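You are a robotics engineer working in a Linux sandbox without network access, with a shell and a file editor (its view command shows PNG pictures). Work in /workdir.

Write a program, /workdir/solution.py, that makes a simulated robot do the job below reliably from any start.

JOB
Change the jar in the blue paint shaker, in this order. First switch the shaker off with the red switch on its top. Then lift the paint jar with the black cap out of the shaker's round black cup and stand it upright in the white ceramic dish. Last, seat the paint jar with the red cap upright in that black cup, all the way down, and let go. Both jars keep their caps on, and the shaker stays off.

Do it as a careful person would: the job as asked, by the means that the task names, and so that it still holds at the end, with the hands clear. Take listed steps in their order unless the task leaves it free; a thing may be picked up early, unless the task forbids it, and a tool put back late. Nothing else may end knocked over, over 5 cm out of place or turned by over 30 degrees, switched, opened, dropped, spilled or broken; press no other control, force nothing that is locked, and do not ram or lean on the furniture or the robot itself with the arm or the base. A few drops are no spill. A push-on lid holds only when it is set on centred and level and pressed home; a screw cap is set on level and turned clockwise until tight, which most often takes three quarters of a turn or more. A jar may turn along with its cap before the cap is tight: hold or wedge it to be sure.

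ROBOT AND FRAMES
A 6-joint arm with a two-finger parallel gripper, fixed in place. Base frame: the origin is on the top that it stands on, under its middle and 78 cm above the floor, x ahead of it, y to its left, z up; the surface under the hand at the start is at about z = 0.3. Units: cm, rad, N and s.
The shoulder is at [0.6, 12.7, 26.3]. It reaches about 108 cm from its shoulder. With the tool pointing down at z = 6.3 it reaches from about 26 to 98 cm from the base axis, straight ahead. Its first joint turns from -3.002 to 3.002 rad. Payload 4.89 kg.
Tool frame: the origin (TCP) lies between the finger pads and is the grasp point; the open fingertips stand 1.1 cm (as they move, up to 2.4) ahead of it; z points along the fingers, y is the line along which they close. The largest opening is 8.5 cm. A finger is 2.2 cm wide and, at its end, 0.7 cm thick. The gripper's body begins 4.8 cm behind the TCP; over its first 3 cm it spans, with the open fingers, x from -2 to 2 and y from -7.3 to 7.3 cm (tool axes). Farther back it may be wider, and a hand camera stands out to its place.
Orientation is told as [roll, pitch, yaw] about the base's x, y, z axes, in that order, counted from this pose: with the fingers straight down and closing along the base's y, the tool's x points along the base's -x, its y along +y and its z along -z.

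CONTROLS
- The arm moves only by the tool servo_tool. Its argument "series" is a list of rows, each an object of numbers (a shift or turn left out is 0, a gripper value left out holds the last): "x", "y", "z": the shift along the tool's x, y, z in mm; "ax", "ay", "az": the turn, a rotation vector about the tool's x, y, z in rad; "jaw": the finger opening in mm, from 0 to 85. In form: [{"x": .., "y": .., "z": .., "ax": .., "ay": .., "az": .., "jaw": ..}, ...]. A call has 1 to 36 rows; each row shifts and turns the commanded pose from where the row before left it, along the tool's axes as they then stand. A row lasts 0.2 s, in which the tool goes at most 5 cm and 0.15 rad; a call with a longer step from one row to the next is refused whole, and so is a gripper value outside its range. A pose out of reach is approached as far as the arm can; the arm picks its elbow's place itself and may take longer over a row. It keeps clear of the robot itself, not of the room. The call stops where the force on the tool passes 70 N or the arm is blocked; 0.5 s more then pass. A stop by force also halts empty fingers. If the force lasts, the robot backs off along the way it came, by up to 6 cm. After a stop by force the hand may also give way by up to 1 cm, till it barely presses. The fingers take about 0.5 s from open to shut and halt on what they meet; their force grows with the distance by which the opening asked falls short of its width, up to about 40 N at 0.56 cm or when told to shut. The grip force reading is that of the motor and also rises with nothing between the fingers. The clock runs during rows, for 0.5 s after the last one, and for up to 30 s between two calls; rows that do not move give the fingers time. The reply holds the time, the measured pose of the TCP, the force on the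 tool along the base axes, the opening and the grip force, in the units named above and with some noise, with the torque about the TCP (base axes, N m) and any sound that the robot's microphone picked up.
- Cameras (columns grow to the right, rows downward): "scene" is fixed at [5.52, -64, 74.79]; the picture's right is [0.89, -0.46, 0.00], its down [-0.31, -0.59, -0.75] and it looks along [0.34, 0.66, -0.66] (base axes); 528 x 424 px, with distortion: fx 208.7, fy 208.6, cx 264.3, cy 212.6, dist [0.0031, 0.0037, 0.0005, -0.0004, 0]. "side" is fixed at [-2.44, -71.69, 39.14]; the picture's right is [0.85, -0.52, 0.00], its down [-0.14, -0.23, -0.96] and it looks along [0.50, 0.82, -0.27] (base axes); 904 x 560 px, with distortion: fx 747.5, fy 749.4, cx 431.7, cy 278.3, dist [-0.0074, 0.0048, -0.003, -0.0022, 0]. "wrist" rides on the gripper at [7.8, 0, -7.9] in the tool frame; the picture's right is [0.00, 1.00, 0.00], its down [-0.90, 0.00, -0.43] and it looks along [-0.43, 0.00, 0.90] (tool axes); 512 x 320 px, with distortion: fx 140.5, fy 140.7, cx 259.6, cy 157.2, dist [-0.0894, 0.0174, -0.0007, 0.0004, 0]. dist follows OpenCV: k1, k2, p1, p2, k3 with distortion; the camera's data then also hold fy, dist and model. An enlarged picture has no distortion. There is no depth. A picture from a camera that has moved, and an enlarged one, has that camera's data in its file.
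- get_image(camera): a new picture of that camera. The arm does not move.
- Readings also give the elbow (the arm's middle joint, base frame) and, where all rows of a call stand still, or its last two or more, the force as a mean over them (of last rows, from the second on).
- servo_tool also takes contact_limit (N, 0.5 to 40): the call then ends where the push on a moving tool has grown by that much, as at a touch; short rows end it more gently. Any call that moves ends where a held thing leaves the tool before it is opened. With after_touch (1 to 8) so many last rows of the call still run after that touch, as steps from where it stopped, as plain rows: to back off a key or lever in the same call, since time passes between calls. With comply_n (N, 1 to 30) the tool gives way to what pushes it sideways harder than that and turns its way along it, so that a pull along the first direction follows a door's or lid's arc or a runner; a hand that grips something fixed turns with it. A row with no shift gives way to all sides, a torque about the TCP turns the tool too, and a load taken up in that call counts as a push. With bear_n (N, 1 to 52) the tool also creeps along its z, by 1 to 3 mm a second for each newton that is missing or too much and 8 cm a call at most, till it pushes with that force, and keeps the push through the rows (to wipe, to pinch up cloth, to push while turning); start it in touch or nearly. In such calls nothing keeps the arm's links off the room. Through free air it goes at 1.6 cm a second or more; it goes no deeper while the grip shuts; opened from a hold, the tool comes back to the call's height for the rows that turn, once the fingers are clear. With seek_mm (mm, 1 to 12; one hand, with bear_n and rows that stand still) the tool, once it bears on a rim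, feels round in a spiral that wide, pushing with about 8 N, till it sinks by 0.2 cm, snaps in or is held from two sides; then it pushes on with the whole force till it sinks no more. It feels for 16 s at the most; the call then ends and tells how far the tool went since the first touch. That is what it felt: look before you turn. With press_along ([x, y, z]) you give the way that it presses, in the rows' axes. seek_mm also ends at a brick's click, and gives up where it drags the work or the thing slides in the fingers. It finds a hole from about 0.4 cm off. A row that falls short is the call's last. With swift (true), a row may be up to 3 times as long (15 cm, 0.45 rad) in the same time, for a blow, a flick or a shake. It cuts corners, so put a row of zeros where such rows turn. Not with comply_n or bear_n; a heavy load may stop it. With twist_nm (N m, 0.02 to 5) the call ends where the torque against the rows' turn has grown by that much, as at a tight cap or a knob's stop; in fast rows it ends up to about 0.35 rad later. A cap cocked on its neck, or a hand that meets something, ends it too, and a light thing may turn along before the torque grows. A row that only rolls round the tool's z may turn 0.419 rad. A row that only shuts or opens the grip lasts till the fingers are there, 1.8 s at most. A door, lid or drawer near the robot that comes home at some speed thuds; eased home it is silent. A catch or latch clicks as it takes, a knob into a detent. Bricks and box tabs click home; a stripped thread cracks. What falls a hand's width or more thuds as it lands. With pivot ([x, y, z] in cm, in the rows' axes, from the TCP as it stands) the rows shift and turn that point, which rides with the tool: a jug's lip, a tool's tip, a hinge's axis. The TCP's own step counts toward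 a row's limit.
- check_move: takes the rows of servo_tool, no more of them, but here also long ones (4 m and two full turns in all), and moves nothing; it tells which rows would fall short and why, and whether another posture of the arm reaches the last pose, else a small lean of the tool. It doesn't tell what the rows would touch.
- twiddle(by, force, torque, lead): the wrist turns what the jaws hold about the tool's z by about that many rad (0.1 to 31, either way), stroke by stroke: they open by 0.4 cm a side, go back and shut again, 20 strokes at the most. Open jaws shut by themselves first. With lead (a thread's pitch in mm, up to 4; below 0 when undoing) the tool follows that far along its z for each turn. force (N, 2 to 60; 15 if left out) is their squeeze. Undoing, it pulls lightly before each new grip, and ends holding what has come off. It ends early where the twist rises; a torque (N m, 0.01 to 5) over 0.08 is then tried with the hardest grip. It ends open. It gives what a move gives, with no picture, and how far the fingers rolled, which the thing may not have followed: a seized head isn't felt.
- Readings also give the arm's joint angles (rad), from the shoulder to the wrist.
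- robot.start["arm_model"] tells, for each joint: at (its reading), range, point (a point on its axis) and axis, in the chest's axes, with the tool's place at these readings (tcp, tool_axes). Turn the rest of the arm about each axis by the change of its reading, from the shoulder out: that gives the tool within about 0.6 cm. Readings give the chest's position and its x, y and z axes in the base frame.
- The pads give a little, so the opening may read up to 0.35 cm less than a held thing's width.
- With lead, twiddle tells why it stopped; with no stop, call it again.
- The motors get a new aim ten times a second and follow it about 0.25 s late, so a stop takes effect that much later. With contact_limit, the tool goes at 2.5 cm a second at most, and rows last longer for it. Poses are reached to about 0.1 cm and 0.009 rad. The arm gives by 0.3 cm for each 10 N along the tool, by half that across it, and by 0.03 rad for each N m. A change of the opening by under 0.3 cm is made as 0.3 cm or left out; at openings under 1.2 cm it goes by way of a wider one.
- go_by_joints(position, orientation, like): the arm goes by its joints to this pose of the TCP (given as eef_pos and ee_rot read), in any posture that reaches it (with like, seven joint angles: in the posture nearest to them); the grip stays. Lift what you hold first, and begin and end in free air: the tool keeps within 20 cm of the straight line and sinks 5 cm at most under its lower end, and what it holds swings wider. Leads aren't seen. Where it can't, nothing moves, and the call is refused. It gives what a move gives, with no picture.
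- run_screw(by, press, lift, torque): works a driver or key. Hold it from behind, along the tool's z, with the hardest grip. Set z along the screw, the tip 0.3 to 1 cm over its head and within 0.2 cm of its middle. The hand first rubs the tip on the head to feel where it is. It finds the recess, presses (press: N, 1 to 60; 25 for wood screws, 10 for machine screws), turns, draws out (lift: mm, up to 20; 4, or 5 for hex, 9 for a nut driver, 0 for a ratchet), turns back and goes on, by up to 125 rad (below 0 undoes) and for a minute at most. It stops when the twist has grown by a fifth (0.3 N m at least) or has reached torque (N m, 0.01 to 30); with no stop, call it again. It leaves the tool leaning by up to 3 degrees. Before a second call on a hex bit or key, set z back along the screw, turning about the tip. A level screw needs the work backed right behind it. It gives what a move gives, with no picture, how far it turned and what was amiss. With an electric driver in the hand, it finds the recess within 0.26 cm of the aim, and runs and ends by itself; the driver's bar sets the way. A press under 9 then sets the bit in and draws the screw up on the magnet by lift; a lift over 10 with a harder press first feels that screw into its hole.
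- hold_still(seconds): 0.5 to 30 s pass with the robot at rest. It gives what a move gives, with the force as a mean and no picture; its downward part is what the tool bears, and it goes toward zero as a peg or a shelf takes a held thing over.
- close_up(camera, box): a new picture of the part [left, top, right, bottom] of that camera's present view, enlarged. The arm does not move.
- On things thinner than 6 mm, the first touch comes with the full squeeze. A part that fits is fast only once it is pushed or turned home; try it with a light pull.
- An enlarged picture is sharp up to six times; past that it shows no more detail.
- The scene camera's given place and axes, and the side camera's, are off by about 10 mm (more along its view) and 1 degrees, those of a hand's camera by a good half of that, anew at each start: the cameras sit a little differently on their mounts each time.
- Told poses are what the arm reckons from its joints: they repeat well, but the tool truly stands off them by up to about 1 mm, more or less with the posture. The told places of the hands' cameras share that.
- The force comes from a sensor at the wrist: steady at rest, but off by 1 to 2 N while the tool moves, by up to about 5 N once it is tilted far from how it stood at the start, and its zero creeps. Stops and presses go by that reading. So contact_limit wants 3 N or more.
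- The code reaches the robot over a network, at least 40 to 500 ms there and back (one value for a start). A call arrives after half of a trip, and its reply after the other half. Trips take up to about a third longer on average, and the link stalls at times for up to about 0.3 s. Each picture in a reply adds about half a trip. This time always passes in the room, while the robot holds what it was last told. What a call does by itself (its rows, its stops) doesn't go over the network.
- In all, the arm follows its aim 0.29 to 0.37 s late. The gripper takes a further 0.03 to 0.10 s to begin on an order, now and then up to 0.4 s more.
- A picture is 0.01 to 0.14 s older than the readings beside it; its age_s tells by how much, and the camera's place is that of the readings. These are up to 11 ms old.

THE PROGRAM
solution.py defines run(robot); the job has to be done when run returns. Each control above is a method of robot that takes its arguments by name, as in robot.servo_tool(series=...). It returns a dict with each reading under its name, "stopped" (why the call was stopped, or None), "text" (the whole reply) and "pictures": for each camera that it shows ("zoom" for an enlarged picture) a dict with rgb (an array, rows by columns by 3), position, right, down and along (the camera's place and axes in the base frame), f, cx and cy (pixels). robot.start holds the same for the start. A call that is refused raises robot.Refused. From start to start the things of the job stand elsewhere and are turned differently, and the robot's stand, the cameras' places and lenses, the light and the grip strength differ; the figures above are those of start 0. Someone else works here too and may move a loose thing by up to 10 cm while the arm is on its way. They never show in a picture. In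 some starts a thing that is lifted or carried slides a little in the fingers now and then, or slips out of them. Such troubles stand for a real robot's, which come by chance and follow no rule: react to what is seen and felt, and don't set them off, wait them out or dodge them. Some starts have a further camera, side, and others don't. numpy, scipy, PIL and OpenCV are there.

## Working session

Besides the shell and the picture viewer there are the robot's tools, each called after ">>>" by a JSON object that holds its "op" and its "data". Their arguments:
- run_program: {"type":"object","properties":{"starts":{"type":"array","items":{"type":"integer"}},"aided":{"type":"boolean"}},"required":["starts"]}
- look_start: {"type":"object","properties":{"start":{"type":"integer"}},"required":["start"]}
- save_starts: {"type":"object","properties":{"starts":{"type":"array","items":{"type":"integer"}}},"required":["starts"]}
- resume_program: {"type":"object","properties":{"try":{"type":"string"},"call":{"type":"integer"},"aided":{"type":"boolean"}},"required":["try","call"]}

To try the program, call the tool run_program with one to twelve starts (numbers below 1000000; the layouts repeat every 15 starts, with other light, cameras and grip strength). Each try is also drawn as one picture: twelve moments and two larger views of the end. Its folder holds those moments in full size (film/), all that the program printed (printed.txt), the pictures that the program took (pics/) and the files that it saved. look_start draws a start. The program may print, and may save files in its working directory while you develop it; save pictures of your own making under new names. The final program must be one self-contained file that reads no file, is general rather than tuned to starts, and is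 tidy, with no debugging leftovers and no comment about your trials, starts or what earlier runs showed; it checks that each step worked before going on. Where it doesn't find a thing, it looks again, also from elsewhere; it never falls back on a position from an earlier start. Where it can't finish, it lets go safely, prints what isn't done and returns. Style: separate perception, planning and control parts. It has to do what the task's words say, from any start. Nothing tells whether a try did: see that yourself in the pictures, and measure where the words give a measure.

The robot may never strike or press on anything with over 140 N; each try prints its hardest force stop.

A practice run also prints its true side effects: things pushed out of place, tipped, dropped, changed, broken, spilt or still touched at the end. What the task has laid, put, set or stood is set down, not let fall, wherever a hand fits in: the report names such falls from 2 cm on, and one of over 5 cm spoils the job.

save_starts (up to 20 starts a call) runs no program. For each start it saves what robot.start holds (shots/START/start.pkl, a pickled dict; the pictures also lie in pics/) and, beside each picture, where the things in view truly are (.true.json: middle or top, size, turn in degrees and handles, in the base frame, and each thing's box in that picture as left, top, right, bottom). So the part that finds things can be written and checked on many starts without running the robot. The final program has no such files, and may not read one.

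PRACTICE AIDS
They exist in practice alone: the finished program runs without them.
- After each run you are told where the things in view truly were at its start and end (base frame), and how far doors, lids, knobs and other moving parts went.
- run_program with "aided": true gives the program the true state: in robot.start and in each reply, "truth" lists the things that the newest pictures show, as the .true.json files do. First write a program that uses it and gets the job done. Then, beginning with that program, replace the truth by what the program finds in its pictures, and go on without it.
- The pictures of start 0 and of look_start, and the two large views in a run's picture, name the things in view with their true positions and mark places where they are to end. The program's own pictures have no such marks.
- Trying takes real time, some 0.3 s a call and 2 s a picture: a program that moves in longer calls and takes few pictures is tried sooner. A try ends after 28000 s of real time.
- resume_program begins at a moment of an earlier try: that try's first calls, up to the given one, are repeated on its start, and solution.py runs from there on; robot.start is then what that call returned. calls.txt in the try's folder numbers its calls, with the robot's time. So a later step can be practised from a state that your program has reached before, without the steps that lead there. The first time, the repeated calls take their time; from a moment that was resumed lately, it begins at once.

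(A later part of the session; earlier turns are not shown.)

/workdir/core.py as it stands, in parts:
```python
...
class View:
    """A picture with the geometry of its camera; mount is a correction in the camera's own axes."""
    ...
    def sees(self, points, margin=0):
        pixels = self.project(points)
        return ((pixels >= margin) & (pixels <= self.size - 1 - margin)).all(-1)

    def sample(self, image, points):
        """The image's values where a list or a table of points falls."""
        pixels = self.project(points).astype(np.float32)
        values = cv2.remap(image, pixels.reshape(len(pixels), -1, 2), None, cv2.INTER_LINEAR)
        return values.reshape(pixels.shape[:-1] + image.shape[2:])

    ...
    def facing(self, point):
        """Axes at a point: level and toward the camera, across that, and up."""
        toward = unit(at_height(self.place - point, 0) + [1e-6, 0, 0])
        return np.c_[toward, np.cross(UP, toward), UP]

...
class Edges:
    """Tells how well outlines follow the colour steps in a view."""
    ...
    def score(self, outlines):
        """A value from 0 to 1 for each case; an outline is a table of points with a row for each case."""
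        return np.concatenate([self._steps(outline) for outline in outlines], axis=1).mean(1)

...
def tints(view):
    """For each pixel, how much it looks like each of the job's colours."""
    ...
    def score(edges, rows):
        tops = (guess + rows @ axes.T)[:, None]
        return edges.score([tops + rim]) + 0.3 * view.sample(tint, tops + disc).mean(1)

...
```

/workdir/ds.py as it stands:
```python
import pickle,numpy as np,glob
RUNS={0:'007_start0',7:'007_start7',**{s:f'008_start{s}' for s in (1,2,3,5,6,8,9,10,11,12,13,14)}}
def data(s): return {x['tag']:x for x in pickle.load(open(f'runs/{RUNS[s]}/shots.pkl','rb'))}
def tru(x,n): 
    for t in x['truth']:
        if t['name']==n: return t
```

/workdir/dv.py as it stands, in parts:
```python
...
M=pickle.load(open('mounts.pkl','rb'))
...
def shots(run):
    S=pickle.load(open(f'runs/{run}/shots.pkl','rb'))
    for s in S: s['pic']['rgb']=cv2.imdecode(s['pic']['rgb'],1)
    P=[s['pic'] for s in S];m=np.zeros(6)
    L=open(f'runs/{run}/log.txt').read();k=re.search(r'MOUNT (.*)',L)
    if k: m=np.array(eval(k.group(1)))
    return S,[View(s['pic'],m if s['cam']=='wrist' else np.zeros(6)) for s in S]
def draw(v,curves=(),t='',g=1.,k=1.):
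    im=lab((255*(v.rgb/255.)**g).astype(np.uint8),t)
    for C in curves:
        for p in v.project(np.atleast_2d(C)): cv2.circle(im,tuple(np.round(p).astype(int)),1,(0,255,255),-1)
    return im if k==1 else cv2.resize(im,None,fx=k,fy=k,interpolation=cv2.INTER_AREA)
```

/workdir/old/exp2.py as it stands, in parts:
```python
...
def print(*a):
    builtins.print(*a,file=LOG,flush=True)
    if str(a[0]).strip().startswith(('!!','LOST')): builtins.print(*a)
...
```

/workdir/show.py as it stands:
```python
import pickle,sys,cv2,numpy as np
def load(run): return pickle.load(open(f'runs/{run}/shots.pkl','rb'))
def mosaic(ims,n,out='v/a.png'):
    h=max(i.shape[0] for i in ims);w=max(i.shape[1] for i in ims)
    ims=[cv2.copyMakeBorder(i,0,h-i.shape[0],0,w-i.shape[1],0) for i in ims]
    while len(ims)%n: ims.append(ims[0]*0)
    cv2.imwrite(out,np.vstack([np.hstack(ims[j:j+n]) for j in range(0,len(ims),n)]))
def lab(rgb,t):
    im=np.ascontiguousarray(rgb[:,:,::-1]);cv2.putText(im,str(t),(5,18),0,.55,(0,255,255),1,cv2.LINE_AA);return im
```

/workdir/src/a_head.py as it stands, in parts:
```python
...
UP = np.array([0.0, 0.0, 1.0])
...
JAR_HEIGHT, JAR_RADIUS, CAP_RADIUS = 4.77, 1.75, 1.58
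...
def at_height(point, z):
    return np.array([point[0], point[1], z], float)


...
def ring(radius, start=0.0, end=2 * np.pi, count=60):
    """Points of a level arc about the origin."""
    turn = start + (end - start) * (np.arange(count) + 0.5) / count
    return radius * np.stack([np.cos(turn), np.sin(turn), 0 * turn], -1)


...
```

```bash
cd /workdir; cat src/z_dev.py; cat mk.sh; cat dv.py; cat ed.py; wc runs/010_start2/log.txt; ls runs runs/010_start2
```

```text
# ---- development only: logging
import pickle as _pk, traceback as _tb, functools as _ft
_LOG = open('log.txt', 'w'); _SHOTS = []
def _fmt(x):
    if isinstance(x, Frame): return 'F(%.2f %.2f %.1f°)' % (*x.origin[:2], np.degrees(x.yaw))
    if isinstance(x, Pose): return 'P(%.2f %.2f %.2f y%.2f l%.2f)' % tuple(x.row())
    if isinstance(x, View): return 'V%d' % getattr(x, 'n', -1)
    if isinstance(x, np.ndarray): return np.array2string(x, precision=2, suppress_small=True, separator=' ').replace('\n', '') if x.size < 19 else 'arr'
    if isinstance(x, (tuple, list)): return '(' + ', '.join(map(_fmt, x[-4:])) + ')'
    if isinstance(x, (float, np.floating)): return '%.3g' % x
    if isinstance(x, (str, int, bool, np.bool_)) or x is None: return str(x)
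    return '.'
def _log(*a): print(*a, file=_LOG, flush=True)
def _trace(f, name):
    @_ft.wraps(f)
    def g(*a, **k):
        r = f(*a, **k); _log('   ', name, *map(_fmt, a), '->', _fmt(r)); return r
    return g
def _enter(f, name):
    @_ft.wraps(f)
    def g(*a, **k):
        _log('#', name, *map(_fmt, a[1:])); return f(*a, **k)
    return g
for _n in [n for n in list(globals()) if n.startswith('fit_')] + ['blobs', 'circles']: globals()[_n] = _trace(globals()[_n], _n)
for _n, _f in list(vars(Job).items()):
    if callable(_f) and not _n.startswith('_') and not isinstance(_f, staticmethod) and _n not in ('over_switch',): setattr(Job, _n, _enter(_f, _n))
_vi = View.__init__
def _vinit(self, picture, *a):
    _vi(self, picture, *a); self.n = picture.get('n', -1)
View.__init__ = _vinit
class _Proxy:
    def __init__(s, r): s.r = r; s.start = r.start; s.Refused = r.Refused; s.n = 0; s.last = r.start
    def __getattr__(s, name):
        def call(**k):
            if name == 'servo_tool' and '_meddle' in globals(): _meddle(s, k)
            r = getattr(s.r, name)(**k); s.n += 1
            if name in ('get_image', 'close_up'):
                p = list(r['pictures'].values())[0]; p['n'] = len(_SHOTS)
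                _SHOTS.append(dict(tag=str(p['n']), cam=k['camera'], pic=dict(p, rgb=cv2.imencode('.png', p['rgb'])[1]), truth=r.get('truth'), read={a: b for a, b in s.last.items() if a not in ('pictures', 'arm_model', 'truth')}))
            else:
                s.last = r
                _log('  [%d]' % s.n, name[:5], len(k.get('series', '')), k.get('contact_limit', ''), 't', r['time'], r['eef_pos'], 'F', r['wrist_force'], 'op', r['opening'], r['grasp_force'], (r['stopped'] or '')[:90], r.get('heard', ''), r['text'][:600] if 'seek_mm' in k else '')
            return r
        return call
_run = run
def run(robot):
    try: _run(_Proxy(robot))
    finally: _pk.dump(_SHOTS, open('shots.pkl', 'wb'))
_ti = Trouble.__init__
def _tinit(s, m): _ti(s, m); _log('!! TROUBLE', m)
Trouble.__init__ = _tinit
_fm = fit_mount
def fit_mount(*a):
    m = _fm(*a)
    if m is not None: _log('MOUNT', m.round(5).tolist())
    return m
#!/bin/sh
cd /workdir; cat src/a_head.py src/b_see.py src/c_plan.py src/d_act.py > core.py
for x in "$@"; do :; done
cat core.py "$@" > solution.py; python -c "import ast;ast.parse(open('solution.py').read())"; wc -l core.py
exec(open('/workdir/core.py').read())
import pickle,re,time
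from show import mosaic,lab
from ds import *
M=pickle.load(open('mounts.pkl','rb'))
np.set_printoptions(precision=2,suppress=True,linewidth=200,sign=' ')
def shots(run):
    S=pickle.load(open(f'runs/{run}/shots.pkl','rb'))
    for s in S: s['pic']['rgb']=cv2.imdecode(s['pic']['rgb'],1)
    P=[s['pic'] for s in S];m=np.zeros(6)
    L=open(f'runs/{run}/log.txt').read();k=re.search(r'MOUNT (.*)',L)
    if k: m=np.array(eval(k.group(1)))
    return S,[View(s['pic'],m if s['cam']=='wrist' else np.zeros(6)) for s in S]
def draw(v,curves=(),t='',g=1.,k=1.):
    im=lab((255*(v.rgb/255.)**g).astype(np.uint8),t)
    for C in curves:
        for p in v.project(np.atleast_2d(C)): cv2.circle(im,tuple(np.round(p).astype(int)),1,(0,255,255),-1)
    return im if k==1 else cv2.resize(im,None,fx=k,fy=k,interpolation=cv2.INTER_AREA)
def sub(f,a,b):
    s=open(f).read();assert a in s,(f,a);open(f,'w').write(s.replace(a,b,1))
def cut(f,a,b,new):
    s=open(f).read();i=s.index(a);j=s.index(b,i) if b else len(s);open(f,'w').write(s[:i]+new+s[j:])
H,S,P,A=('/workdir/src/%s.py'%n for n in('a_head','b_see','c_plan','d_act'))
  408  5149 27865 runs/010_start2/log.txt
runs:
003_start4
007_start0
007_start2
007_start7
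008_start1
008_start10
008_start11
008_start12
008_start13
008_start14
008_start2
008_start3
008_start5
008_start6
008_start8
008_start9
009_start2
009_start9
010_start2
010_start9

runs/010_start2:
calls.txt
film
film.png
log.txt
pics
printed.txt
shots.pkl
solution.py
```

```bash
cd /workdir; cut -c1-170 runs/010_start2/log.txt | head -330 | tail -250
```

```text
# approach dish
# sightings dish
# travel P(54.05 0.54 14.96 y0.01 l0.25)
  [55] servo 32  t 66.9 [54.2, 0.58, 15.16] F [-1.3, -0.6, 0.3] op 3.23 35.7   
    circles V29 5 [54.35  0.54  2.5 ] 22 -> [[54.02  3.12  2.5 ] [74.85  1.04  2.5 ]]
    circles V30 5 [54.02  3.12  2.5 ] 9 2 -> [[54.18  3.29  2.5 ]]
    fit_rim V30 [54.18  3.29  2.5 ] 3.14 0.5 -> [54.    3.23  0.4 ]
    fit_dish V30 [54.02  3.12  2.5 ] -> [54.    3.23  0.4 ]
# travel P(53.70 3.21 14.96 y0.07 l0.25)
  [58] servo 2  t 68.5 [53.75, 3.18, 15.01] F [-1.4, -0.4, 0.0] op 3.23 35.4   
    circles V31 5 [54.    3.23  2.5 ] 22 -> [[54.08  3.31  2.5 ] [73.66  4.56  2.5 ] [70.33  4.56  2.5 ]]
    circles V32 5 [54.08  3.31  2.5 ] 9 2 -> [[53.83  3.48  2.5 ]]
    fit_rim V32 [53.83  3.48  2.5 ] 3.14 0.5 -> [54.    3.23  0.4 ]
    fit_dish V32 [54.08  3.31  2.5 ] -> [54.    3.23  0.4 ]
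# bring_foot black [54.    3.23  3.5 ]
# held_foot black
    fit_held_jar V33 [54.04  3.2  14.45] [-0.07  1.    0.  ] -> ([54.41  3.05 14.12], [-0.01 -0.    1.  ])
  [62] servo 13 8 t 72.9 [53.29, 3.32, 9.14] F [-1.2, -0.7, 0.2] op 3.23 35.3   
    fit_rim V34 [54.    3.23  0.4 ] 1.5 0.6 -> [53.97  3.27  0.4 ]
# lower_onto black 0.4
# held_foot black
    fit_held_jar V35 [53.58  3.34  8.58] [-0.07  1.    0.  ] -> ([53.92  3.18  8.27], [-0.01 -0.    1.  ])
  [65] servo 17 5 t 77.8 [53.27, 3.29, 5.98] F [-1.1, -0.5, 1.8] op 3.23 36.1 stopped in row 17: the force on the tool changed by as much as was asked; the commanded po  
# held_foot black
    fit_held_jar V36 [53.57  3.31  5.42] [-0.07  1.    0.  ] -> ([53.72  3.18  5.2 ], [0.01 0.   1.  ])
# let_go black
  [67] servo 3  t 80.1 [53.27, 3.29, 5.97] F [-1.1, -0.7, 0.8] op 5.43 0.1   
  [68] servo 6 8 t 82.1 [53.21, 3.31, 8.59] F [-1.5, -0.2, 0.3] op 5.43 0.1   
# check_stands black [54.    3.23  0.4 ] 1.2
    fit_cap V37 black [54.    3.23  5.17] 1 1.2 -> [53.57  3.18  5.24]
# seat_red_jar
# pick_up red
# approach red jar
# sightings red jar
# travel P(30.62 -26.96 14.96 y-0.83 l0.25)
  [70] servo 7  t 84.5 [53.24, 3.35, 13.37] F [-1.1, -0.6, 0.0] op 5.43 0.1   
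  [71] servo 18  t 88.9 [30.68, -26.98, 15.17] F [-1.1, 0.2, 0.1] op 5.43 0.0   
    fit_cap V38 red [ 30.82 -27.18   5.19] 1 1.2 -> None
    blobs V39 arr 1.75 [ 30.82 -27.18   4.77] 22 -> [[ 30.26 -26.43   4.77] [ 38.57 -25.56   4.77] [ 38.13 -32.56   4.77]]
    fit_cap V40 red [ 30.26 -26.43   4.77] 2 2.8 -> None
    fit_cap V41 red [ 38.57 -25.56   4.77] 2 2.8 -> None
    fit_cap V42 red [ 38.13 -32.56   4.77] 2 2.8 -> None
    blobs V39 arr 1.75 [ 30.82 -27.18  10.37] 22 -> [[ 28.07 -24.25  10.37] [ 27.63 -41.31  10.37] [ 33.76 -23.37  10.37]]
    fit_cap V43 red [ 28.07 -24.25  10.37] 2 2.8 -> None
    fit_cap V44 red [ 27.63 -41.31  10.37] 2 2.8 -> None
    fit_cap V45 red [ 33.76 -23.37  10.37] 2 2.8 -> None
    blobs V46 arr 1.75 [0.   0.   4.77] 100 -> [[ 78.94 -29.56   4.77] [ 30.38 -26.5    4.77] [ 30.38 -51.88   4.77]]
    fit_cap V47 red [ 78.94 -29.56   4.77] 2 0 -> None
    fit_cap V48 red [ 30.38 -26.5    4.77] 2 0 -> None
    fit_cap V49 red [ 30.38 -51.88   4.77] 2 0 -> None
    blobs V46 arr 1.75 [ 0.    0.   10.37] 100 -> [[ 72.38 -26.5   10.37] [ 60.12 -26.5   10.37] [ 28.19 -24.31  10.37]]
    fit_cap V50 red [ 72.38 -26.5   10.37] 2 0 -> None
    fit_cap V51 red [ 60.12 -26.5   10.37] 2 0 -> None
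    fit_cap V52 red [ 28.19 -24.31  10.37] 2 0 -> None
    blobs V53 arr 1.75 [0.   0.   4.77] 100 -> [[ 31.25 -31.31   4.77] [ 47.44 -24.31   4.77] [ 47.88 -28.25   4.77]]
    fit_cap V54 red [ 31.25 -31.31   4.77] 2 0 -> [ 31.21 -30.3    5.64]
# travel P(31.02 -30.07 14.96 y-0.88 l0.25)
  [89] servo 2  t 94.9 [30.96, -30.06, 14.95] F [-1.2, -0.2, 0.5] op 5.43 0.1   
    fit_cap V55 red [ 31.21 -30.3    5.64] 1 1.2 -> None
    blobs V56 arr 1.75 [ 31.21 -30.3    4.77] 22 -> [[ 30.65 -26.92   4.77] [ 30.21 -52.3    4.77] [ 38.52 -25.61   4.77]]
    fit_cap V57 red [ 30.65 -26.92   4.77] 2 2.8 -> [ 30.89 -27.14   5.08]
# travel P(30.68 -26.92 14.96 y-0.83 l0.25)
  [93] servo 2  t 96.8 [30.7, -26.87, 14.94] F [-1.0, -0.1, 0.6] op 5.43 0.2   
    fit_cap V58 red [ 30.89 -27.14   5.08] 1 1.2 -> None
    blobs V59 arr 1.75 [ 30.89 -27.14   4.77] 22 -> [[ 30.32 -26.39   4.77] [ 38.64 -25.52   4.77] [ 38.2  -32.52   4.77]]
    fit_cap V60 red [ 30.32 -26.39   4.77] 2 2.8 -> None
    fit_cap V61 red [ 38.64 -25.52   4.77] 2 2.8 -> None
    fit_cap V62 red [ 38.2  -32.52   4.77] 2 2.8 -> None
    blobs V59 arr 1.75 [ 30.89 -27.14  10.37] 22 -> [[ 28.14 -24.2   10.37] [ 27.7  -40.83  10.37] [ 33.82 -23.33  10.37]]
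    fit_cap V63 red [ 28.14 -24.2   10.37] 2 2.8 -> None
    fit_cap V64 red [ 27.7  -40.83  10.37] 2 2.8 -> None
    fit_cap V65 red [ 33.82 -23.33  10.37] 2 2.8 -> None
    blobs V66 arr 1.75 [0.   0.   4.77] 100 -> [[ 31.69 -27.81   4.77] [ 43.06 -24.75   4.77] [ 55.75 -54.94   4.77]]
    fit_cap V67 red [ 31.69 -27.81   4.77] 2 0 -> [ 33.32 -26.85   5.64]
# travel P(33.11 -26.64 14.96 y-0.78 l0.25)
  [104] servo 2  t 101.0 [33.12, -26.66, 14.96] F [-1.0, -0.3, 0.4] op 5.43 0.1   
    fit_cap V68 red [ 33.32 -26.85   5.64] 1 1.2 -> None
    blobs V69 arr 1.75 [ 33.32 -26.85   4.77] 22 -> [[ 30.57 -26.53   4.77] [ 38.88 -25.66   4.77] [ 38.01 -33.1    4.77]]
    fit_cap V70 red [ 30.57 -26.53   4.77] 2 2.8 -> [ 30.81 -27.18   5.18]
# travel P(30.61 -26.96 14.96 y-0.83 l0.25)
  [108] servo 2  t 102.9 [30.59, -26.96, 14.97] F [-0.3, -0.5, 0.5] op 5.43 0.0   
    fit_cap V71 red [ 30.81 -27.18   5.18] 1 1.2 -> None
    blobs V72 arr 1.75 [ 30.81 -27.18   4.77] 22 -> [[ 30.25 -26.43   4.77] [ 38.56 -25.56   4.77] [ 38.12 -32.99   4.77]]
    fit_cap V73 red [ 30.25 -26.43   4.77] 2 2.8 -> None
    fit_cap V74 red [ 38.56 -25.56   4.77] 2 2.8 -> None
    fit_cap V75 red [ 38.12 -32.99   4.77] 2 2.8 -> None
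    blobs V72 arr 1.75 [ 30.81 -27.18  10.37] 22 -> [[ 28.06 -40.87  10.37] [ 28.06 -24.24  10.37] [ 33.75 -23.37  10.37]]
    fit_cap V76 red [ 28.06 -40.87  10.37] 2 2.8 -> None
    fit_cap V77 red [ 28.06 -24.24  10.37] 2 2.8 -> None
    fit_cap V78 red [ 33.75 -23.37  10.37] 2 2.8 -> None
# travel P(41.91 -25.24 24.00 y-1.41 l0.00)
  [117] servo 9  t 107.8 [41.99, -25.32, 24.01] F [-0.4, 0.9, 0.0] op 5.43 0.1   
    blobs V79 arr 1.75 [0.   0.   4.77] 100 -> [[ 31.25 -26.94   4.77] [ 75.   -24.75   4.77] [ 80.25 -26.5    4.77]]
    fit_cap V80 red [ 31.25 -26.94   4.77] 2 0 -> [ 31.1  -27.08   5.47]
# travel P(30.90 -26.86 14.96 y-0.82 l0.25)
  [120] servo 8  t 110.7 [30.92, -26.86, 14.99] F [-1.1, -0.1, 0.4] op 5.43 0.1   
    fit_cap V81 red [ 31.1  -27.08   5.47] 1 1.2 -> None
    blobs V82 arr 1.75 [ 31.1  -27.08   4.77] 22 -> [[ 30.54 -26.76   4.77] [ 38.41 -25.45   4.77] [ 38.85 -32.89   4.77]]
    fit_cap V83 red [ 30.54 -26.76   4.77] 2 2.8 -> None
    fit_cap V84 red [ 38.41 -25.45   4.77] 2 2.8 -> None
    fit_cap V85 red [ 38.85 -32.89   4.77] 2 2.8 -> None
    blobs V82 arr 1.75 [ 31.1  -27.08  10.37] 22 -> [[ 27.91 -24.58  10.37] [ 28.35 -24.14  10.37] [ 27.91 -40.76  10.37]]
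    fit_cap V86 red [ 27.91 -24.58  10.37] 2 2.8 -> None
    fit_cap V87 red [ 28.35 -24.14  10.37] 2 2.8 -> None
    fit_cap V88 red [ 27.91 -40.76  10.37] 2 2.8 -> None
    blobs V89 arr 1.75 [0.   0.   4.77] 100 -> [[ 31.25 -31.31   4.77] [ 47.44 -24.31   4.77] [ 47.88 -28.25   4.77]]
    fit_cap V90 red [ 31.25 -31.31   4.77] 2 0 -> [ 31.21 -30.29   5.64]
# travel P(31.02 -30.06 14.96 y-0.88 l0.25)
  [131] servo 2  t 114.7 [30.97, -30.14, 14.9] F [-0.5, 0.1, 0.1] op 5.43 0.1   
    fit_cap V91 red [ 31.21 -30.29   5.64] 1 1.2 -> None
    blobs V92 arr 1.75 [ 31.21 -30.29   4.77] 22 -> [[ 30.65 -26.92   4.77] [ 30.21 -52.29   4.77] [ 38.53 -25.6    4.77]]
    fit_cap V93 red [ 30.65 -26.92   4.77] 2 2.8 -> [ 30.93 -27.13   5.11]
# travel P(30.72 -26.91 14.96 y-0.83 l0.25)
  [135] servo 2  t 116.6 [30.68, -26.83, 14.95] F [-0.3, -0.4, 0.2] op 5.43 0.0   
    fit_cap V94 red [ 30.93 -27.13   5.11] 1 1.2 -> None
    blobs V95 arr 1.75 [ 30.93 -27.13   4.77] 22 -> [[ 30.36 -26.82   4.77] [ 38.68 -25.51   4.77] [ 38.24 -32.94   4.77]]
    fit_cap V96 red [ 30.36 -26.82   4.77] 2 2.8 -> None
    fit_cap V97 red [ 38.68 -25.51   4.77] 2 2.8 -> None
    fit_cap V98 red [ 38.24 -32.94   4.77] 2 2.8 -> None
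    blobs V95 arr 1.75 [ 30.93 -27.13  10.37] 22 -> [[ 27.74 -24.63  10.37] [ 28.18 -24.19  10.37] [ 27.74 -40.82  10.37]]
    fit_cap V99 red [ 27.74 -24.63  10.37] 2 2.8 -> None
    fit_cap V100 red [ 28.18 -24.19  10.37] 2 2.8 -> None
    fit_cap V101 red [ 27.74 -40.82  10.37] 2 2.8 -> None
    blobs V102 arr 1.75 [0.   0.   4.77] 100 -> [[ 31.69 -27.81   4.77] [ 43.06 -24.75   4.77] [ 55.75 -54.94   4.77]]
    fit_cap V103 red [ 31.69 -27.81   4.77] 2 0 -> [ 33.32 -26.85   5.64]
# travel P(33.11 -26.64 14.96 y-0.78 l0.25)
  [146] servo 2  t 121.0 [33.18, -26.64, 14.95] F [-0.7, -0.5, 0.5] op 5.43 0.1   
    fit_cap V104 red [ 33.32 -26.85   5.64] 1 1.2 -> None
    blobs V105 arr 1.75 [ 33.32 -26.85   4.77] 22 -> [[ 30.57 -26.53   4.77] [ 38.88 -25.66   4.77] [ 38.88 -32.66   4.77]]
    fit_cap V106 red [ 30.57 -26.53   4.77] 2 2.8 -> [ 30.82 -27.22   5.15]
# travel P(30.62 -27.00 14.96 y-0.83 l0.25)
  [150] servo 2  t 122.9 [30.66, -27.03, 15.02] F [-0.6, 0.1, 0.7] op 5.43 0.3   
    fit_cap V107 red [ 30.82 -27.22   5.15] 1 1.2 -> None
    blobs V108 arr 1.75 [ 30.82 -27.22   4.77] 22 -> [[ 30.26 -26.47   4.77] [ 38.57 -25.59   4.77] [ 38.57 -32.59   4.77]]
    fit_cap V109 red [ 30.26 -26.47   4.77] 2 2.8 -> None
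    fit_cap V110 red [ 38.57 -25.59   4.77] 2 2.8 -> None
    fit_cap V111 red [ 38.57 -32.59   4.77] 2 2.8 -> None
    blobs V108 arr 1.75 [ 30.82 -27.22  10.37] 22 -> [[ 28.07 -24.28  10.37] [ 28.07 -40.9   10.37] [ 33.76 -23.4   10.37]]
    fit_cap V112 red [ 28.07 -24.28  10.37] 2 2.8 -> None
    fit_cap V113 red [ 28.07 -40.9   10.37] 2 2.8 -> None
    fit_cap V114 red [ 33.76 -23.4   10.37] 2 2.8 -> None
# travel P(41.91 -25.24 24.00 y0.19 l0.00)
  [159] servo 11  t 128.1 [41.89, -25.29, 23.99] F [-0.1, 0.9, -0.2] op 5.43 0.1   
    blobs V115 arr 1.75 [0.   0.   4.77] 100 -> [[ 30.81 -27.38   4.77] [ 88.56 -27.38   4.77] [ 30.81 -52.75   4.77]]
    fit_cap V116 red [ 30.81 -27.38   4.77] 2 0 -> [ 31.02 -27.28   5.64]
# travel P(30.82 -27.07 14.96 y-0.83 l0.25)
  [162] servo 11  t 131.7 [30.77, -27.06, 14.96] F [-0.4, -0.4, 1.1] op 5.43 0.1   
    fit_cap V117 red [ 31.02 -27.28   5.64] 1 1.2 -> None
    blobs V118 arr 1.75 [ 31.02 -27.28   4.77] 22 -> [[ 30.46 -26.53   4.77] [ 38.33 -25.22   4.77] [ 38.77 -32.66   4.77]]
    fit_cap V119 red [ 30.46 -26.53   4.77] 2 2.8 -> None
    fit_cap V120 red [ 38.33 -25.22   4.77] 2 2.8 -> None
    fit_cap V121 red [ 38.77 -32.66   4.77] 2 2.8 -> None
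    blobs V118 arr 1.75 [ 31.02 -27.28  10.37] 22 -> [[ 27.83 -40.97  10.37] [ 28.27 -24.35  10.37] [ 33.52 -23.03  10.37]]
    fit_cap V122 red [ 27.83 -40.97  10.37] 2 2.8 -> None
    fit_cap V123 red [ 28.27 -24.35  10.37] 2 2.8 -> None
    fit_cap V124 red [ 33.52 -23.03  10.37] 2 2.8 -> None
    blobs V125 arr 1.75 [0.   0.   4.77] 100 -> [[ 47.44 -24.31   4.77] [ 31.25 -31.31   4.77] [ 47.88 -28.25   4.77]]
    fit_cap V126 red [ 47.44 -24.31   4.77] 2 0 -> None
    fit_cap V127 red [ 31.25 -31.31   4.77] 2 0 -> [ 31.21 -30.29   5.64]
# travel P(31.02 -30.06 14.96 y-0.88 l0.25)
  [174] servo 2  t 135.9 [31.07, -30.01, 14.96] F [-0.3, 0.5, 0.2] op 5.43 0.1   
    fit_cap V128 red [ 31.21 -30.29   5.64] 1 1.2 -> None
    blobs V129 arr 1.75 [ 31.21 -30.29   4.77] 22 -> [[ 30.65 -26.92   4.77] [ 30.21 -52.29   4.77] [ 38.53 -25.6    4.77]]
    fit_cap V130 red [ 30.65 -26.92   4.77] 2 2.8 -> [ 30.91 -27.17   5.05]
!! TROUBLE the red jar is not where it was seen
# back_off
  [178] servo 3  t 138.0 [31.06, -30.0, 14.96] F [-0.2, 0.4, 0.5] op 5.43 0.1   
# seat_red_jar
# pick_up red
# approach red jar
# sightings red jar
# travel P(31.02 -30.06 14.96 y-0.88 l0.25)
  [179] servo 1  t 139.0 [30.96, -30.12, 14.95] F [-0.5, 0.1, 0.2] op 5.43 0.0   
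    fit_cap V131 red [ 31.21 -30.29   5.64] 1 1.2 -> None
    blobs V132 arr 1.75 [ 31.21 -30.29   4.77] 22 -> [[ 30.65 -26.92   4.77] [ 30.21 -52.29   4.77] [ 38.53 -25.6    4.77]]
    fit_cap V133 red [ 30.65 -26.92   4.77] 2 2.8 -> [ 30.92 -27.14   5.09]
# travel P(30.72 -26.93 14.96 y-0.83 l0.25)
  [183] servo 2  t 140.8 [30.77, -26.88, 14.94] F [-0.6, 0.0, 0.5] op 5.43 0.1   
    fit_cap V134 red [ 30.92 -27.14   5.09] 1 1.2 -> None
    blobs V135 arr 1.75 [ 30.92 -27.14   4.77] 22 -> [[ 30.36 -26.83   4.77] [ 38.67 -25.52   4.77]]
    fit_cap V136 red [ 30.36 -26.83   4.77] 2 2.8 -> None
    fit_cap V137 red [ 38.67 -25.52   4.77] 2 2.8 -> None
    blobs V135 arr 1.75 [ 30.92 -27.14  10.37] 22 -> [[ 27.73 -40.83  10.37] [ 33.86 -23.33  10.37] [ 28.17 -24.21  10.37]]
    fit_cap V138 red [ 27.73 -40.83  10.37] 2 2.8 -> None
    fit_cap V139 red [ 33.86 -23.33  10.37] 2 2.8 -> None
    fit_cap V140 red [ 28.17 -24.21  10.37] 2 2.8 -> None
    blobs V141 arr 1.75 [0.   0.   4.77] 100 -> [[ 79.38 -29.56   4.77] [ 30.38 -26.5    4.77] [ 30.38 -51.88   4.77]]
    fit_cap V142 red [ 79.38 -29.56   4.77] 2 0 -> None
    fit_cap V143 red [ 30.38 -26.5    4.77] 2 0 -> None
    fit_cap V144 red [ 30.38 -51.88   4.77] 2 0 -> None
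    blobs V141 arr 1.75 [ 0.    0.   10.37] 100 -> [[ 72.38 -26.5   10.37] [ 27.75 -40.94  10.37] [ 28.19 -24.31  10.37]]
    fit_cap V145 red [ 72.38 -26.5   10.37] 2 0 -> None
    fit_cap V146 red [ 27.75 -40.94  10.37] 2 0 -> None
    fit_cap V147 red [ 28.19 -24.31  10.37] 2 0 -> None
    blobs V148 arr 1.75 [0.   0.   4.77] 100 -> [[ 31.25 -30.88   4.77] [ 47.44 -24.75   4.77] [ 47.88 -28.25   4.77]]
    fit_cap V149 red [ 31.25 -30.88   4.77] 2 0 -> [ 31.21 -30.29   5.64]
# travel P(31.02 -30.06 14.96 y-0.88 l0.25)
  [200] servo 2  t 146.3 [30.95, -30.13, 14.95] F [-0.6, 0.0, 0.4] op 5.43 0.0   
    fit_cap V150 red [ 31.21 -30.29   5.64] 1 1.2 -> None
    blobs V151 arr 1.75 [ 31.21 -30.29   4.77] 22 -> [[ 30.65 -26.91   4.77] [ 30.21 -52.29   4.77] [ 38.52 -25.6    4.77]]
    fit_cap V152 red [ 30.65 -26.91   4.77] 2 2.8 -> [ 30.92 -27.16   5.05]
# travel P(30.72 -26.94 14.96 y-0.83 l0.25)
  [204] servo 2  t 148.2 [30.76, -26.85, 15.02] F [-0.8, -0.6, 0.4] op 5.43 0.2   
    fit_cap V153 red [ 30.92 -27.16   5.05] 1 1.2 -> None
    blobs V154 arr 1.75 [ 30.92 -27.16   4.77] 22 -> [[ 30.36 -26.85   4.77] [ 38.67 -25.53   4.77] [ 38.24 -32.97   4.77]]
    fit_cap V155 red [ 30.36 -26.85   4.77] 2 2.8 -> None
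    fit_cap V156 red [ 38.67 -25.53   4.77] 2 2.8 -> None
    fit_cap V157 red [ 38.24 -32.97   4.77] 2 2.8 -> None
    blobs V154 arr 1.75 [ 30.92 -27.16  10.37] 22 -> [[ 28.17 -24.22  10.37] [ 27.74 -40.85  10.37] [ 33.86 -23.35  10.37]]
    fit_cap V158 red [ 28.17 -24.22  10.37] 2 2.8 -> None
    fit_cap V159 red [ 27.74 -40.85  10.37] 2 2.8 -> None
    fit_cap V160 red [ 33.86 -23.35  10.37] 2 2.8 -> None
    blobs V161 arr 1.75 [0.   0.   4.77] 100 -> [[ 31.69 -27.81   4.77] [ 43.06 -24.75   4.77] [ 55.75 -54.94   4.77]]
    fit_cap V162 red [ 31.69 -27.81   4.77] 2 0 -> [ 33.32 -26.85   5.64]
# travel P(33.11 -26.64 14.96 y-0.78 l0.25)
  [215] servo 1  t 152.2 [33.16, -26.65, 14.9] F [-0.8, -0.2, 0.4] op 5.43 0.0   
    fit_cap V163 red [ 33.32 -26.85   5.64] 1 1.2 -> None
    blobs V164 arr 1.75 [ 33.32 -26.85   4.77] 22 -> [[ 30.57 -26.53   4.77] [ 38.88 -25.22   4.77] [ 38.01 -32.66   4.77]]
    fit_cap V165 red [ 30.57 -26.53   4.77] 2 2.8 -> [ 30.83 -27.2    5.16]
# travel P(30.63 -26.98 14.96 y-0.83 l0.25)
  [219] servo 2  t 154.0 [30.58, -27.01, 15.03] F [-0.8, 0.0, 0.6] op 5.43 0.0   
    fit_cap V166 red [ 30.83 -27.2    5.16] 1 1.2 -> None
    blobs V167 arr 1.75 [ 30.83 -27.2    4.77] 22 -> [[ 30.27 -26.45   4.77] [ 38.58 -25.58   4.77]]
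    fit_cap V168 red [ 30.27 -26.45   4.77] 2 2.8 -> None
    fit_cap V169 red [ 38.58 -25.58   4.77] 2 2.8 -> None
    blobs V167 arr 1.75 [ 30.83 -27.2   10.37] 22 -> [[ 28.08 -24.26  10.37] [ 27.64 -40.89  10.37] [ 33.77 -23.39  10.37]]
    fit_cap V170 red [ 28.08 -24.26  10.37] 2 2.8 -> None
    fit_cap V171 red [ 27.64 -40.89  10.37] 2 2.8 -> None
    fit_cap V172 red [ 33.77 -23.39  10.37] 2 2.8 -> None
# travel P(41.91 -25.24 24.00 y-1.41 l0.00)
  [227] servo 9  t 158.6 [41.93, -25.2, 23.99] F [0.0, 0.8, -0.1] op 5.43 0.1   
    blobs V173 arr 1.75 [0.   0.   4.77] 100 -> [[ 31.25 -26.94   4.77] [ 75.   -24.75   4.77] [ 80.25 -26.5    4.77]]
    fit_cap V174 red [ 31.25 -26.94   4.77] 2 0 -> [ 31.05 -27.07   5.48]
# travel P(30.85 -26.85 14.96 y-0.82 l0.25)
  [230] servo 8  t 161.6 [30.85, -26.86, 14.95] F [-0.4, -0.3, 0.5] op 5.43 0.1   
    fit_cap V175 red [ 31.05 -27.07   5.48] 1 1.2 -> None
    blobs V176 arr 1.75 [ 31.05 -27.07   4.77] 22 -> [[ 30.49 -26.76   4.77] [ 38.37 -25.45   4.77] [ 38.37 -32.88   4.77]]
    fit_cap V177 red [ 30.49 -26.76   4.77] 2 2.8 -> None
    fit_cap V178 red [ 38.37 -25.45   4.77] 2 2.8 -> None
    fit_cap V179 red [ 38.37 -32.88   4.77] 2 2.8 -> None
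    blobs V176 arr 1.75 [ 31.05 -27.07  10.37] 22 -> [[ 27.87 -24.57  10.37] [ 28.3  -24.13  10.37] [ 27.87 -40.76  10.37]]
    fit_cap V180 red [ 27.87 -24.57  10.37] 2 2.8 -> None
    fit_cap V181 red [ 28.3  -24.13  10.37] 2 2.8 -> None
    fit_cap V182 red [ 27.87 -40.76  10.37] 2 2.8 -> None
    blobs V183 arr 1.75 [0.   0.   4.77] 100 -> [[ 31.25 -31.31   4.77] [ 47.44 -24.75   4.77] [ 47.88 -28.25   4.77]]
    fit_cap V184 red [ 31.25 -31.31   4.77] 2 0 -> [ 31.21 -30.29   5.64]
# travel P(31.02 -30.06 14.96 y-0.88 l0.25)
  [241] servo 2  t 165.7 [31.05, -30.1, 14.98] F [-0.7, 0.3, 0.5] op 5.43 0.2   
    fit_cap V185 red [ 31.21 -30.29   5.64] 1 1.2 -> None
    blobs V186 arr 1.75 [ 31.21 -30.29   4.77] 22 -> [[ 30.65 -26.92   4.77] [ 30.21 -52.29   4.77] [ 38.53 -25.6    4.77]]
```

```bash
cd /workdir; cat > t17.py <<'E'
from dv import *
S,V=shots('010_start2')
ims=[]
for n,g in ((38,[30.82,-27.18,5.19]),(57,[30.89,-27.14,5.08]),(58,[30.89,-27.14,5.08]),(70,[30.81,-27.18,5.18])):
    v=V[n];g=np.array(g)
    print(n,[ (t['name'],t.get('middle'),t.get('top')) for t in (S[n]['truth'] or []) if 'red' in str(t)][:2] if isinstance(S[n]['truth'],list) else str(S[n]['truth'])[:300])
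    fine=Edges(v,1.2);rim=ring(CAP_RADIUS);disc=np.vstack([ring(0.6, count=6), ring(1.3, count=14)])
    print(fine.score([g+np.array([1,.85,1.15])[:,None,None]*rim]),v.sample(tints(v)['red'],g+disc).mean(), v.sample(v.rgb,g+disc).mean(0))
    ims.append(draw(v,[g+rim],str(n)))
mosaic(ims,2)
E
python t17.py
```

```text
38 [('red paint jar', None, None), ('red paint jar cap', None, None)]
[ 0.67  0.41  0.2 ] 0.46334976 [ 202.4   117.25   72.55]
57 [('red paint jar', None, None), ('red paint jar cap', None, None)]
[ 0.68  0.3   0.25] 0.8226223 [ 195.9    97.7    61.15]
58 [('red paint jar', None, None), ('red paint jar cap', None, None)]
[ 0.68  0.38  0.2 ] 0.47356004 [ 185.8   106.9    65.75]
70 [('red paint jar', None, None), ('red paint jar cap', None, None)]
[ 0.69  0.38  0.23] 0.6146691 [ 197.75  109.05   68.05]
```

View /workdir/v/a.png

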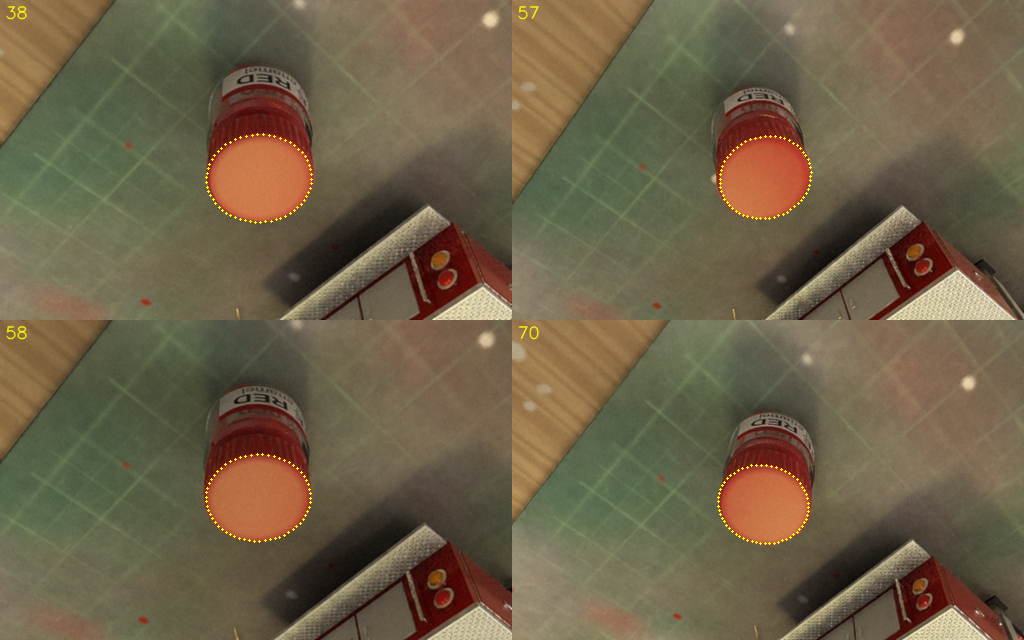

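```bash
cd /workdir; cat ds.py; cat tr.py | head -30; python - <<'E'
from dv import *
S,V=shots('010_start2')
for t in S[38]['truth']: print(t)
E
```

```text
import pickle,numpy as np,glob
RUNS={0:'007_start0',7:'007_start7',**{s:f'008_start{s}' for s in (1,2,3,5,6,8,9,10,11,12,13,14)}}
def data(s): return {x['tag']:x for x in pickle.load(open(f'runs/{RUNS[s]}/shots.pkl','rb'))}
def tru(x,n): 
    for t in x['truth']:
        if t['name']==n: return t
import json,pickle,glob,numpy as np
def truth(s):
    T={}
    for f in sorted(glob.glob(f'shots/{s}/pics/*.true.json')):
        for t in json.load(open(f))['things']:
            T.setdefault(t['name'],t)
    return T
def start(s): return pickle.load(open(f'shots/{s}/start.pkl','rb'))
{'name': 'paint shaker switch', 'centre': [40.3, -65.0, 5.1], 'handles': [[40.3, -64.9, 5.4]], 'moves': 'turns', 'axis': [1.0, 0.0, 0.0], 'pivot': [40.3, -65.0, 5.0], 'now': -14.0, 'shut_open': [-14.0, 14.0]}
{'name': 'black paint jar', 'centre': [53.7, 3.4, 2.6], 'size': [3.5, 3.5, 4.4], 'yaw': 38.0, 'tilt': 0, 'foot_top_z': [0.4, 4.8]}
{'name': 'thinner dish', 'centre': [54.0, 3.5, 1.2], 'size': [10.0, 9.8, 2.5], 'yaw': -119.0, 'tilt': 0, 'foot_top_z': [0.0, 2.5]}
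{'name': 'red paint jar', 'centre': [31.0, -27.0, 2.5], 'size': [3.5, 3.5, 4.4], 'yaw': 180.0, 'tilt': 0, 'foot_top_z': [0.3, 4.7]}
{'name': 'shaker well', 'top': [43.3, -70.1, 5.6], 'size': [3.9, 3.9], 'yaw': -19.0}
{'name': 'red paint jar cap', 'centre': [31.0, -27.0, 4.5], 'size': [3.3, 3.3, 1.2], 'yaw': 180.0, 'tilt': 0, 'foot_top_z': [3.9, 5.1]}
{'name': 'cocktail stick', 'centre': [39.8, -37.1, 0.4], 'size': [5.0, 4.2, 0.2], 'yaw': 180.0, 'tilt': 0, 'foot_top_z': [0.3, 0.5]}
{'name': 'wax tin', 'centre': [17.0, -20.5, 0.8], 'size': [5.2, 5.2, 1.5], 'yaw': -180.0, 'tilt': 0, 'foot_top_z': [0.0, 1.5]}
{'name': 'rear left wheel', 'centre': [47.5, -25.8, 2.5], 'moves': 'turns', 'axis': [0.02, -1.0, 0.0], 'pivot': [47.5, -25.8, 2.5], 'now': -0.0, 'shut_open': [0.0, 360.0]}
{'name': 'rinsing jar', 'centre': [18.0, -44.0, 4.3], 'size': [6.4, 6.4, 8.6], 'yaw': -180.0, 'tilt': 0, 'foot_top_z': [0.0, 8.6]}
{'name': 'pin drill', 'centre': [41.2, -45.7, 0.7], 'size': [9.2, 2.7, 0.7], 'yaw': 180.0, 'tilt': 0, 'foot_top_z': [0.3, 1.0]}
{'name': 'mixing cup', 'centre': [8.0, -32.0, 2.1], 'size': [4.4, 4.3, 4.2], 'yaw': -180.0, 'tilt': 0, 'foot_top_z': [0.0, 4.2]}
{'name': 'boom turntable', 'centre': [30.5, -54.0, 3.0], 'size': [5.8, 5.8, 5.0], 'yaw': 180.0, 'tilt': 0, 'foot_top_z': [0.5, 5.5]}
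{'name': 'wooden stand', 'centre': [30.5, -54.0, 1.4], 'size': [4.0, 4.0, 2.2], 'yaw': -180.0, 'tilt': 0, 'foot_top_z': [0.3, 2.5]}
{'name': 'boom', 'centre': [41.1, -54.0, 4.9], 'moves': 'turns', 'axis': [0.0, -1.0, 0.0], 'pivot': [30.8, -54.0, 4.9], 'now': 0.0, 'shut_open': [0.0, 45.0]}
{'name': 'model fire axe', 'centre': [50.7, -45.7, 0.4], 'size': [2.3, 3.2, 0.2], 'yaw': 180.0, 'tilt': 0, 'foot_top_z': [0.3, 0.5]}
```

```bash
cd /workdir; cat > t18.py <<'E'
from dv import *
disc=np.vstack([ring(0.6, count=6), ring(1.3, count=14)])
for s in sorted(RUNS):
    D=data(s);out=[]
    for tag,x in D.items():
        if not re.match(r'(r\d|rj\d|bj\d|end\d|sh2)',tag): continue
        if x.get('cam','wrist')!='wrist': continue
        p=x['pic'];
        if p['rgb'].ndim<3: p['rgb']=cv2.imdecode(p['rgb'],1)
        v=View(p,M[s]);T=tints(v)
        for c in ('red','black'):
            t=tru(x,c+' paint jar cap')
            if t is None or t['tilt']>8: continue
            top=at_height(t['centre'],t['foot_top_z'][1])
            if norm(top-v.place)>26 or not v.sees(top,60): continue
            side=np.vstack([ring(CAP_RADIUS,-0.9,0.9,8)-d*UP for d in (0.4,0.8)])@v.facing(top).T
            out.append('%s%s %.1f/%.1f'%(tag,c[0],v.sample(T[c],top+disc).mean(),v.sample(T[c],top+side).mean()))
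    print(s,' | '.join(out))
E
python t18.py
```

```text
0 sh2b 1.0/1.0 | bj0b 1.0/1.0 | bj1b 0.8/1.0 | bj2b 0.8/1.0 | bj3b 1.0/1.0 | bj4b 1.0/1.0 | bj5b 1.0/1.0 | bj6b 1.0/1.0 | r0r 1.0/1.0 | r1r 1.0/1.0 | rj2r 0.9/1.0 | rj3r 0.9/1.0 | rj4r 1.0/1.0 | rj5r 1.0/1.0 | rj6r 0.9/1.0 | end1r 1.0/1.0 | end2r 1.0/1.0
1 sh2b 1.0/1.0 | bj0b 1.0/1.0 | bj1b 1.0/1.0 | bj2b 1.0/1.0 | bj3b 1.0/1.0 | bj4b 0.9/1.0 | bj5b 1.0/1.0 | bj6b 1.0/1.0 | r0r 1.0/1.0 | r1r 1.0/1.0 | rj2r 0.9/1.0 | rj3r 0.9/1.0 | rj4r 1.0/1.0 | rj5r 1.0/1.0 | rj6r 1.0/1.0 | end1r 1.0/1.0 | end2r 1.0/1.0
2 sh2b 1.0/1.0 | bj0b 1.0/1.0 | bj1b 0.9/1.0 | bj2b 1.0/1.0 | bj3b 1.0/1.0 | bj4b 0.7/1.0 | bj5b 0.8/1.0 | bj6b 0.6/1.0 | r0r 0.9/1.0 | r1r 1.0/1.0 | rj2r 0.8/1.0 | rj3r 0.6/1.0 | rj4r 0.7/1.0 | rj5r 0.7/1.0 | rj6r 0.6/1.0 | end1r 1.0/1.0 | end2r 1.0/1.0
3 sh2b 0.9/1.0 | bj0b 1.0/1.0 | bj1b 1.0/1.0 | bj2b 1.0/1.0 | bj3b 1.0/1.0 | bj4b 1.0/1.0 | bj5b 1.0/1.0 | bj6b 1.0/1.0 | r0r 1.0/1.0 | r1r 1.0/1.0 | rj2r 0.9/1.0 | rj3r 0.9/1.0 | rj4r 0.9/1.0 | rj5r 0.9/1.0 | rj6r 0.9/1.0 | end1r 1.0/1.0 | end2r 1.0/1.0
5 sh2b 1.0/1.0 | bj0b 1.0/1.0 | bj1b 1.0/1.0 | bj2b 1.0/1.0 | bj3b 1.0/1.0 | bj4b 1.0/1.0 | bj5b 1.0/1.0 | bj6b 1.0/1.0 | r0r 1.0/1.0 | r1r 1.0/1.0 | rj2r 0.9/1.0 | rj3r 0.9/1.0 | rj4r 1.0/1.0 | rj5r 1.0/1.0 | rj6r 1.0/1.0 | end1r 1.0/1.0 | end2r 1.0/1.0
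6 sh2b 1.0/1.0 | bj0b 1.0/1.0 | bj1b 1.0/1.0 | bj2b 1.0/1.0 | bj3b 1.0/1.0 | bj4b 1.0/1.0 | bj5b 1.0/1.0 | bj6b 1.0/1.0 | r0r 1.0/1.0 | r1r 1.0/1.0 | rj2r 0.9/1.0 | rj3r 0.9/1.0 | rj4r 0.9/1.0 | rj5r 0.9/1.0 | rj6r 0.9/1.0 | end1r 1.0/1.0 | end2r 1.0/1.0
7 sh2b 1.0/1.0 | bj0b 1.0/1.0 | bj1b 1.0/1.0 | bj2b 1.0/1.0 | bj3b 1.0/1.0 | bj4b 1.0/1.0 | bj5b 1.0/1.0 | bj6b 0.9/1.0 | r0r 1.0/1.0 | r1r 1.0/1.0 | rj2r 0.9/1.0 | rj3r 0.9/1.0 | rj4r 1.0/1.0 | rj5r 1.0/1.0 | rj6r 0.9/1.0 | end1r 1.0/1.0 | end2r 0.9/0.9
8 sh2b 1.0/1.0 | bj0b 1.0/1.0 | bj1b 1.0/1.0 | bj2b 1.0/1.0 | bj3b 1.0/1.0 | bj4b 0.8/1.0 | bj5b 0.8/1.0 | bj6b 0.9/1.0 | r0r 1.0/1.0 | r1r 1.0/1.0 | rj2r 0.9/1.0 | rj3r 0.9/1.0 | rj4r 1.0/1.0 | rj5r 1.0/1.0 | rj6r 1.0/1.0 | end1r 1.0/1.0 | end2r 1.0/1.0
9 sh2b 1.0/1.0 | bj0b 0.9/1.0 | bj2b 1.0/1.0 | bj3b 1.0/1.0 | bj4b 1.0/1.0 | bj5b 1.0/1.0 | bj6b 1.0/1.0 | r0r 1.0/1.0 | r1r 1.0/1.0 | rj2r 0.9/1.0 | rj3r 0.9/1.0 | rj4r 0.9/1.0 | rj5r 0.9/1.0 | rj6r 0.9/1.0
10 sh2b 1.0/1.0 | bj0b 1.0/1.0 | bj2b 0.9/1.0 | bj3b 0.9/1.0 | bj4b 1.0/1.0 | bj5b 1.0/1.0 | bj6b 1.0/1.0 | r0r 1.0/1.0 | r1r 1.0/1.0 | rj2r 0.8/1.0 | rj3r 0.8/1.0 | rj4r 0.6/1.0 | rj5r 0.6/1.0 | rj6r 0.5/1.0 | end1r 1.0/1.0 | end2r 1.0/1.0
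11 sh2b 1.0/1.0 | bj0b 1.0/1.0 | bj1b 1.0/1.0 | bj2b 1.0/1.0 | bj3b 1.0/1.0 | bj4b 1.0/1.0 | bj5b 1.0/1.0 | bj6b 0.9/1.0 | r0r 1.0/1.0 | r1r 1.0/1.0 | rj2r 0.9/1.0 | rj3r 0.8/1.0 | rj4r 0.9/1.0 | rj5r 0.9/1.0 | rj6r 0.9/1.0 | end1r 1.0/1.0 | end2r 0.9/1.0
12 sh2b 1.0/1.0 | bj0b 1.0/1.0 | bj1b 1.0/1.0 | bj2b 1.0/1.0 | bj3b 1.0/1.0 | bj4b 1.0/1.0 | bj5b 1.0/1.0 | bj6b 1.0/1.0 | r0r 1.0/1.0 | r1r 1.0/1.0 | rj2r 0.9/1.0 | rj3r 1.0/1.0 | rj4r 1.0/1.0 | rj5r 1.0/1.0 | rj6r 1.0/1.0 | end1r 1.0/1.0 | end2r 1.0/1.0
13 sh2b 1.0/1.0 | bj0b 1.0/1.0 | bj1b 1.0/1.0 | bj2b 1.0/1.0 | bj3b 1.0/1.0 | bj4b 1.0/1.0 | bj5b 1.0/1.0 | bj6b 1.0/1.0 | r0r 1.0/1.0 | r1r 1.0/1.0 | rj2r 0.9/1.0 | rj3r 0.9/1.0 | rj4r 1.0/1.0 | rj5r 1.0/1.0 | rj6r 1.0/1.0 | end1r 1.0/1.0 | end2r 1.0/1.0
14 sh2b 1.0/1.0 | bj0b 1.0/1.0 | bj1b 1.0/1.0 | bj2b 1.0/1.0 | bj3b 1.0/1.0 | bj4b 0.5/1.0 | bj5b 0.5/1.0 | bj6b 0.4/1.0 | r0r 1.0/1.0 | r1r 1.0/1.0 | rj2r 0.9/1.0 | rj3r 0.8/1.0 | rj4r 0.7/1.0 | rj5r 0.7/1.0 | rj6r 0.7/1.0 | end1r 1.0/1.0 | end2r 0.9/0.9
```

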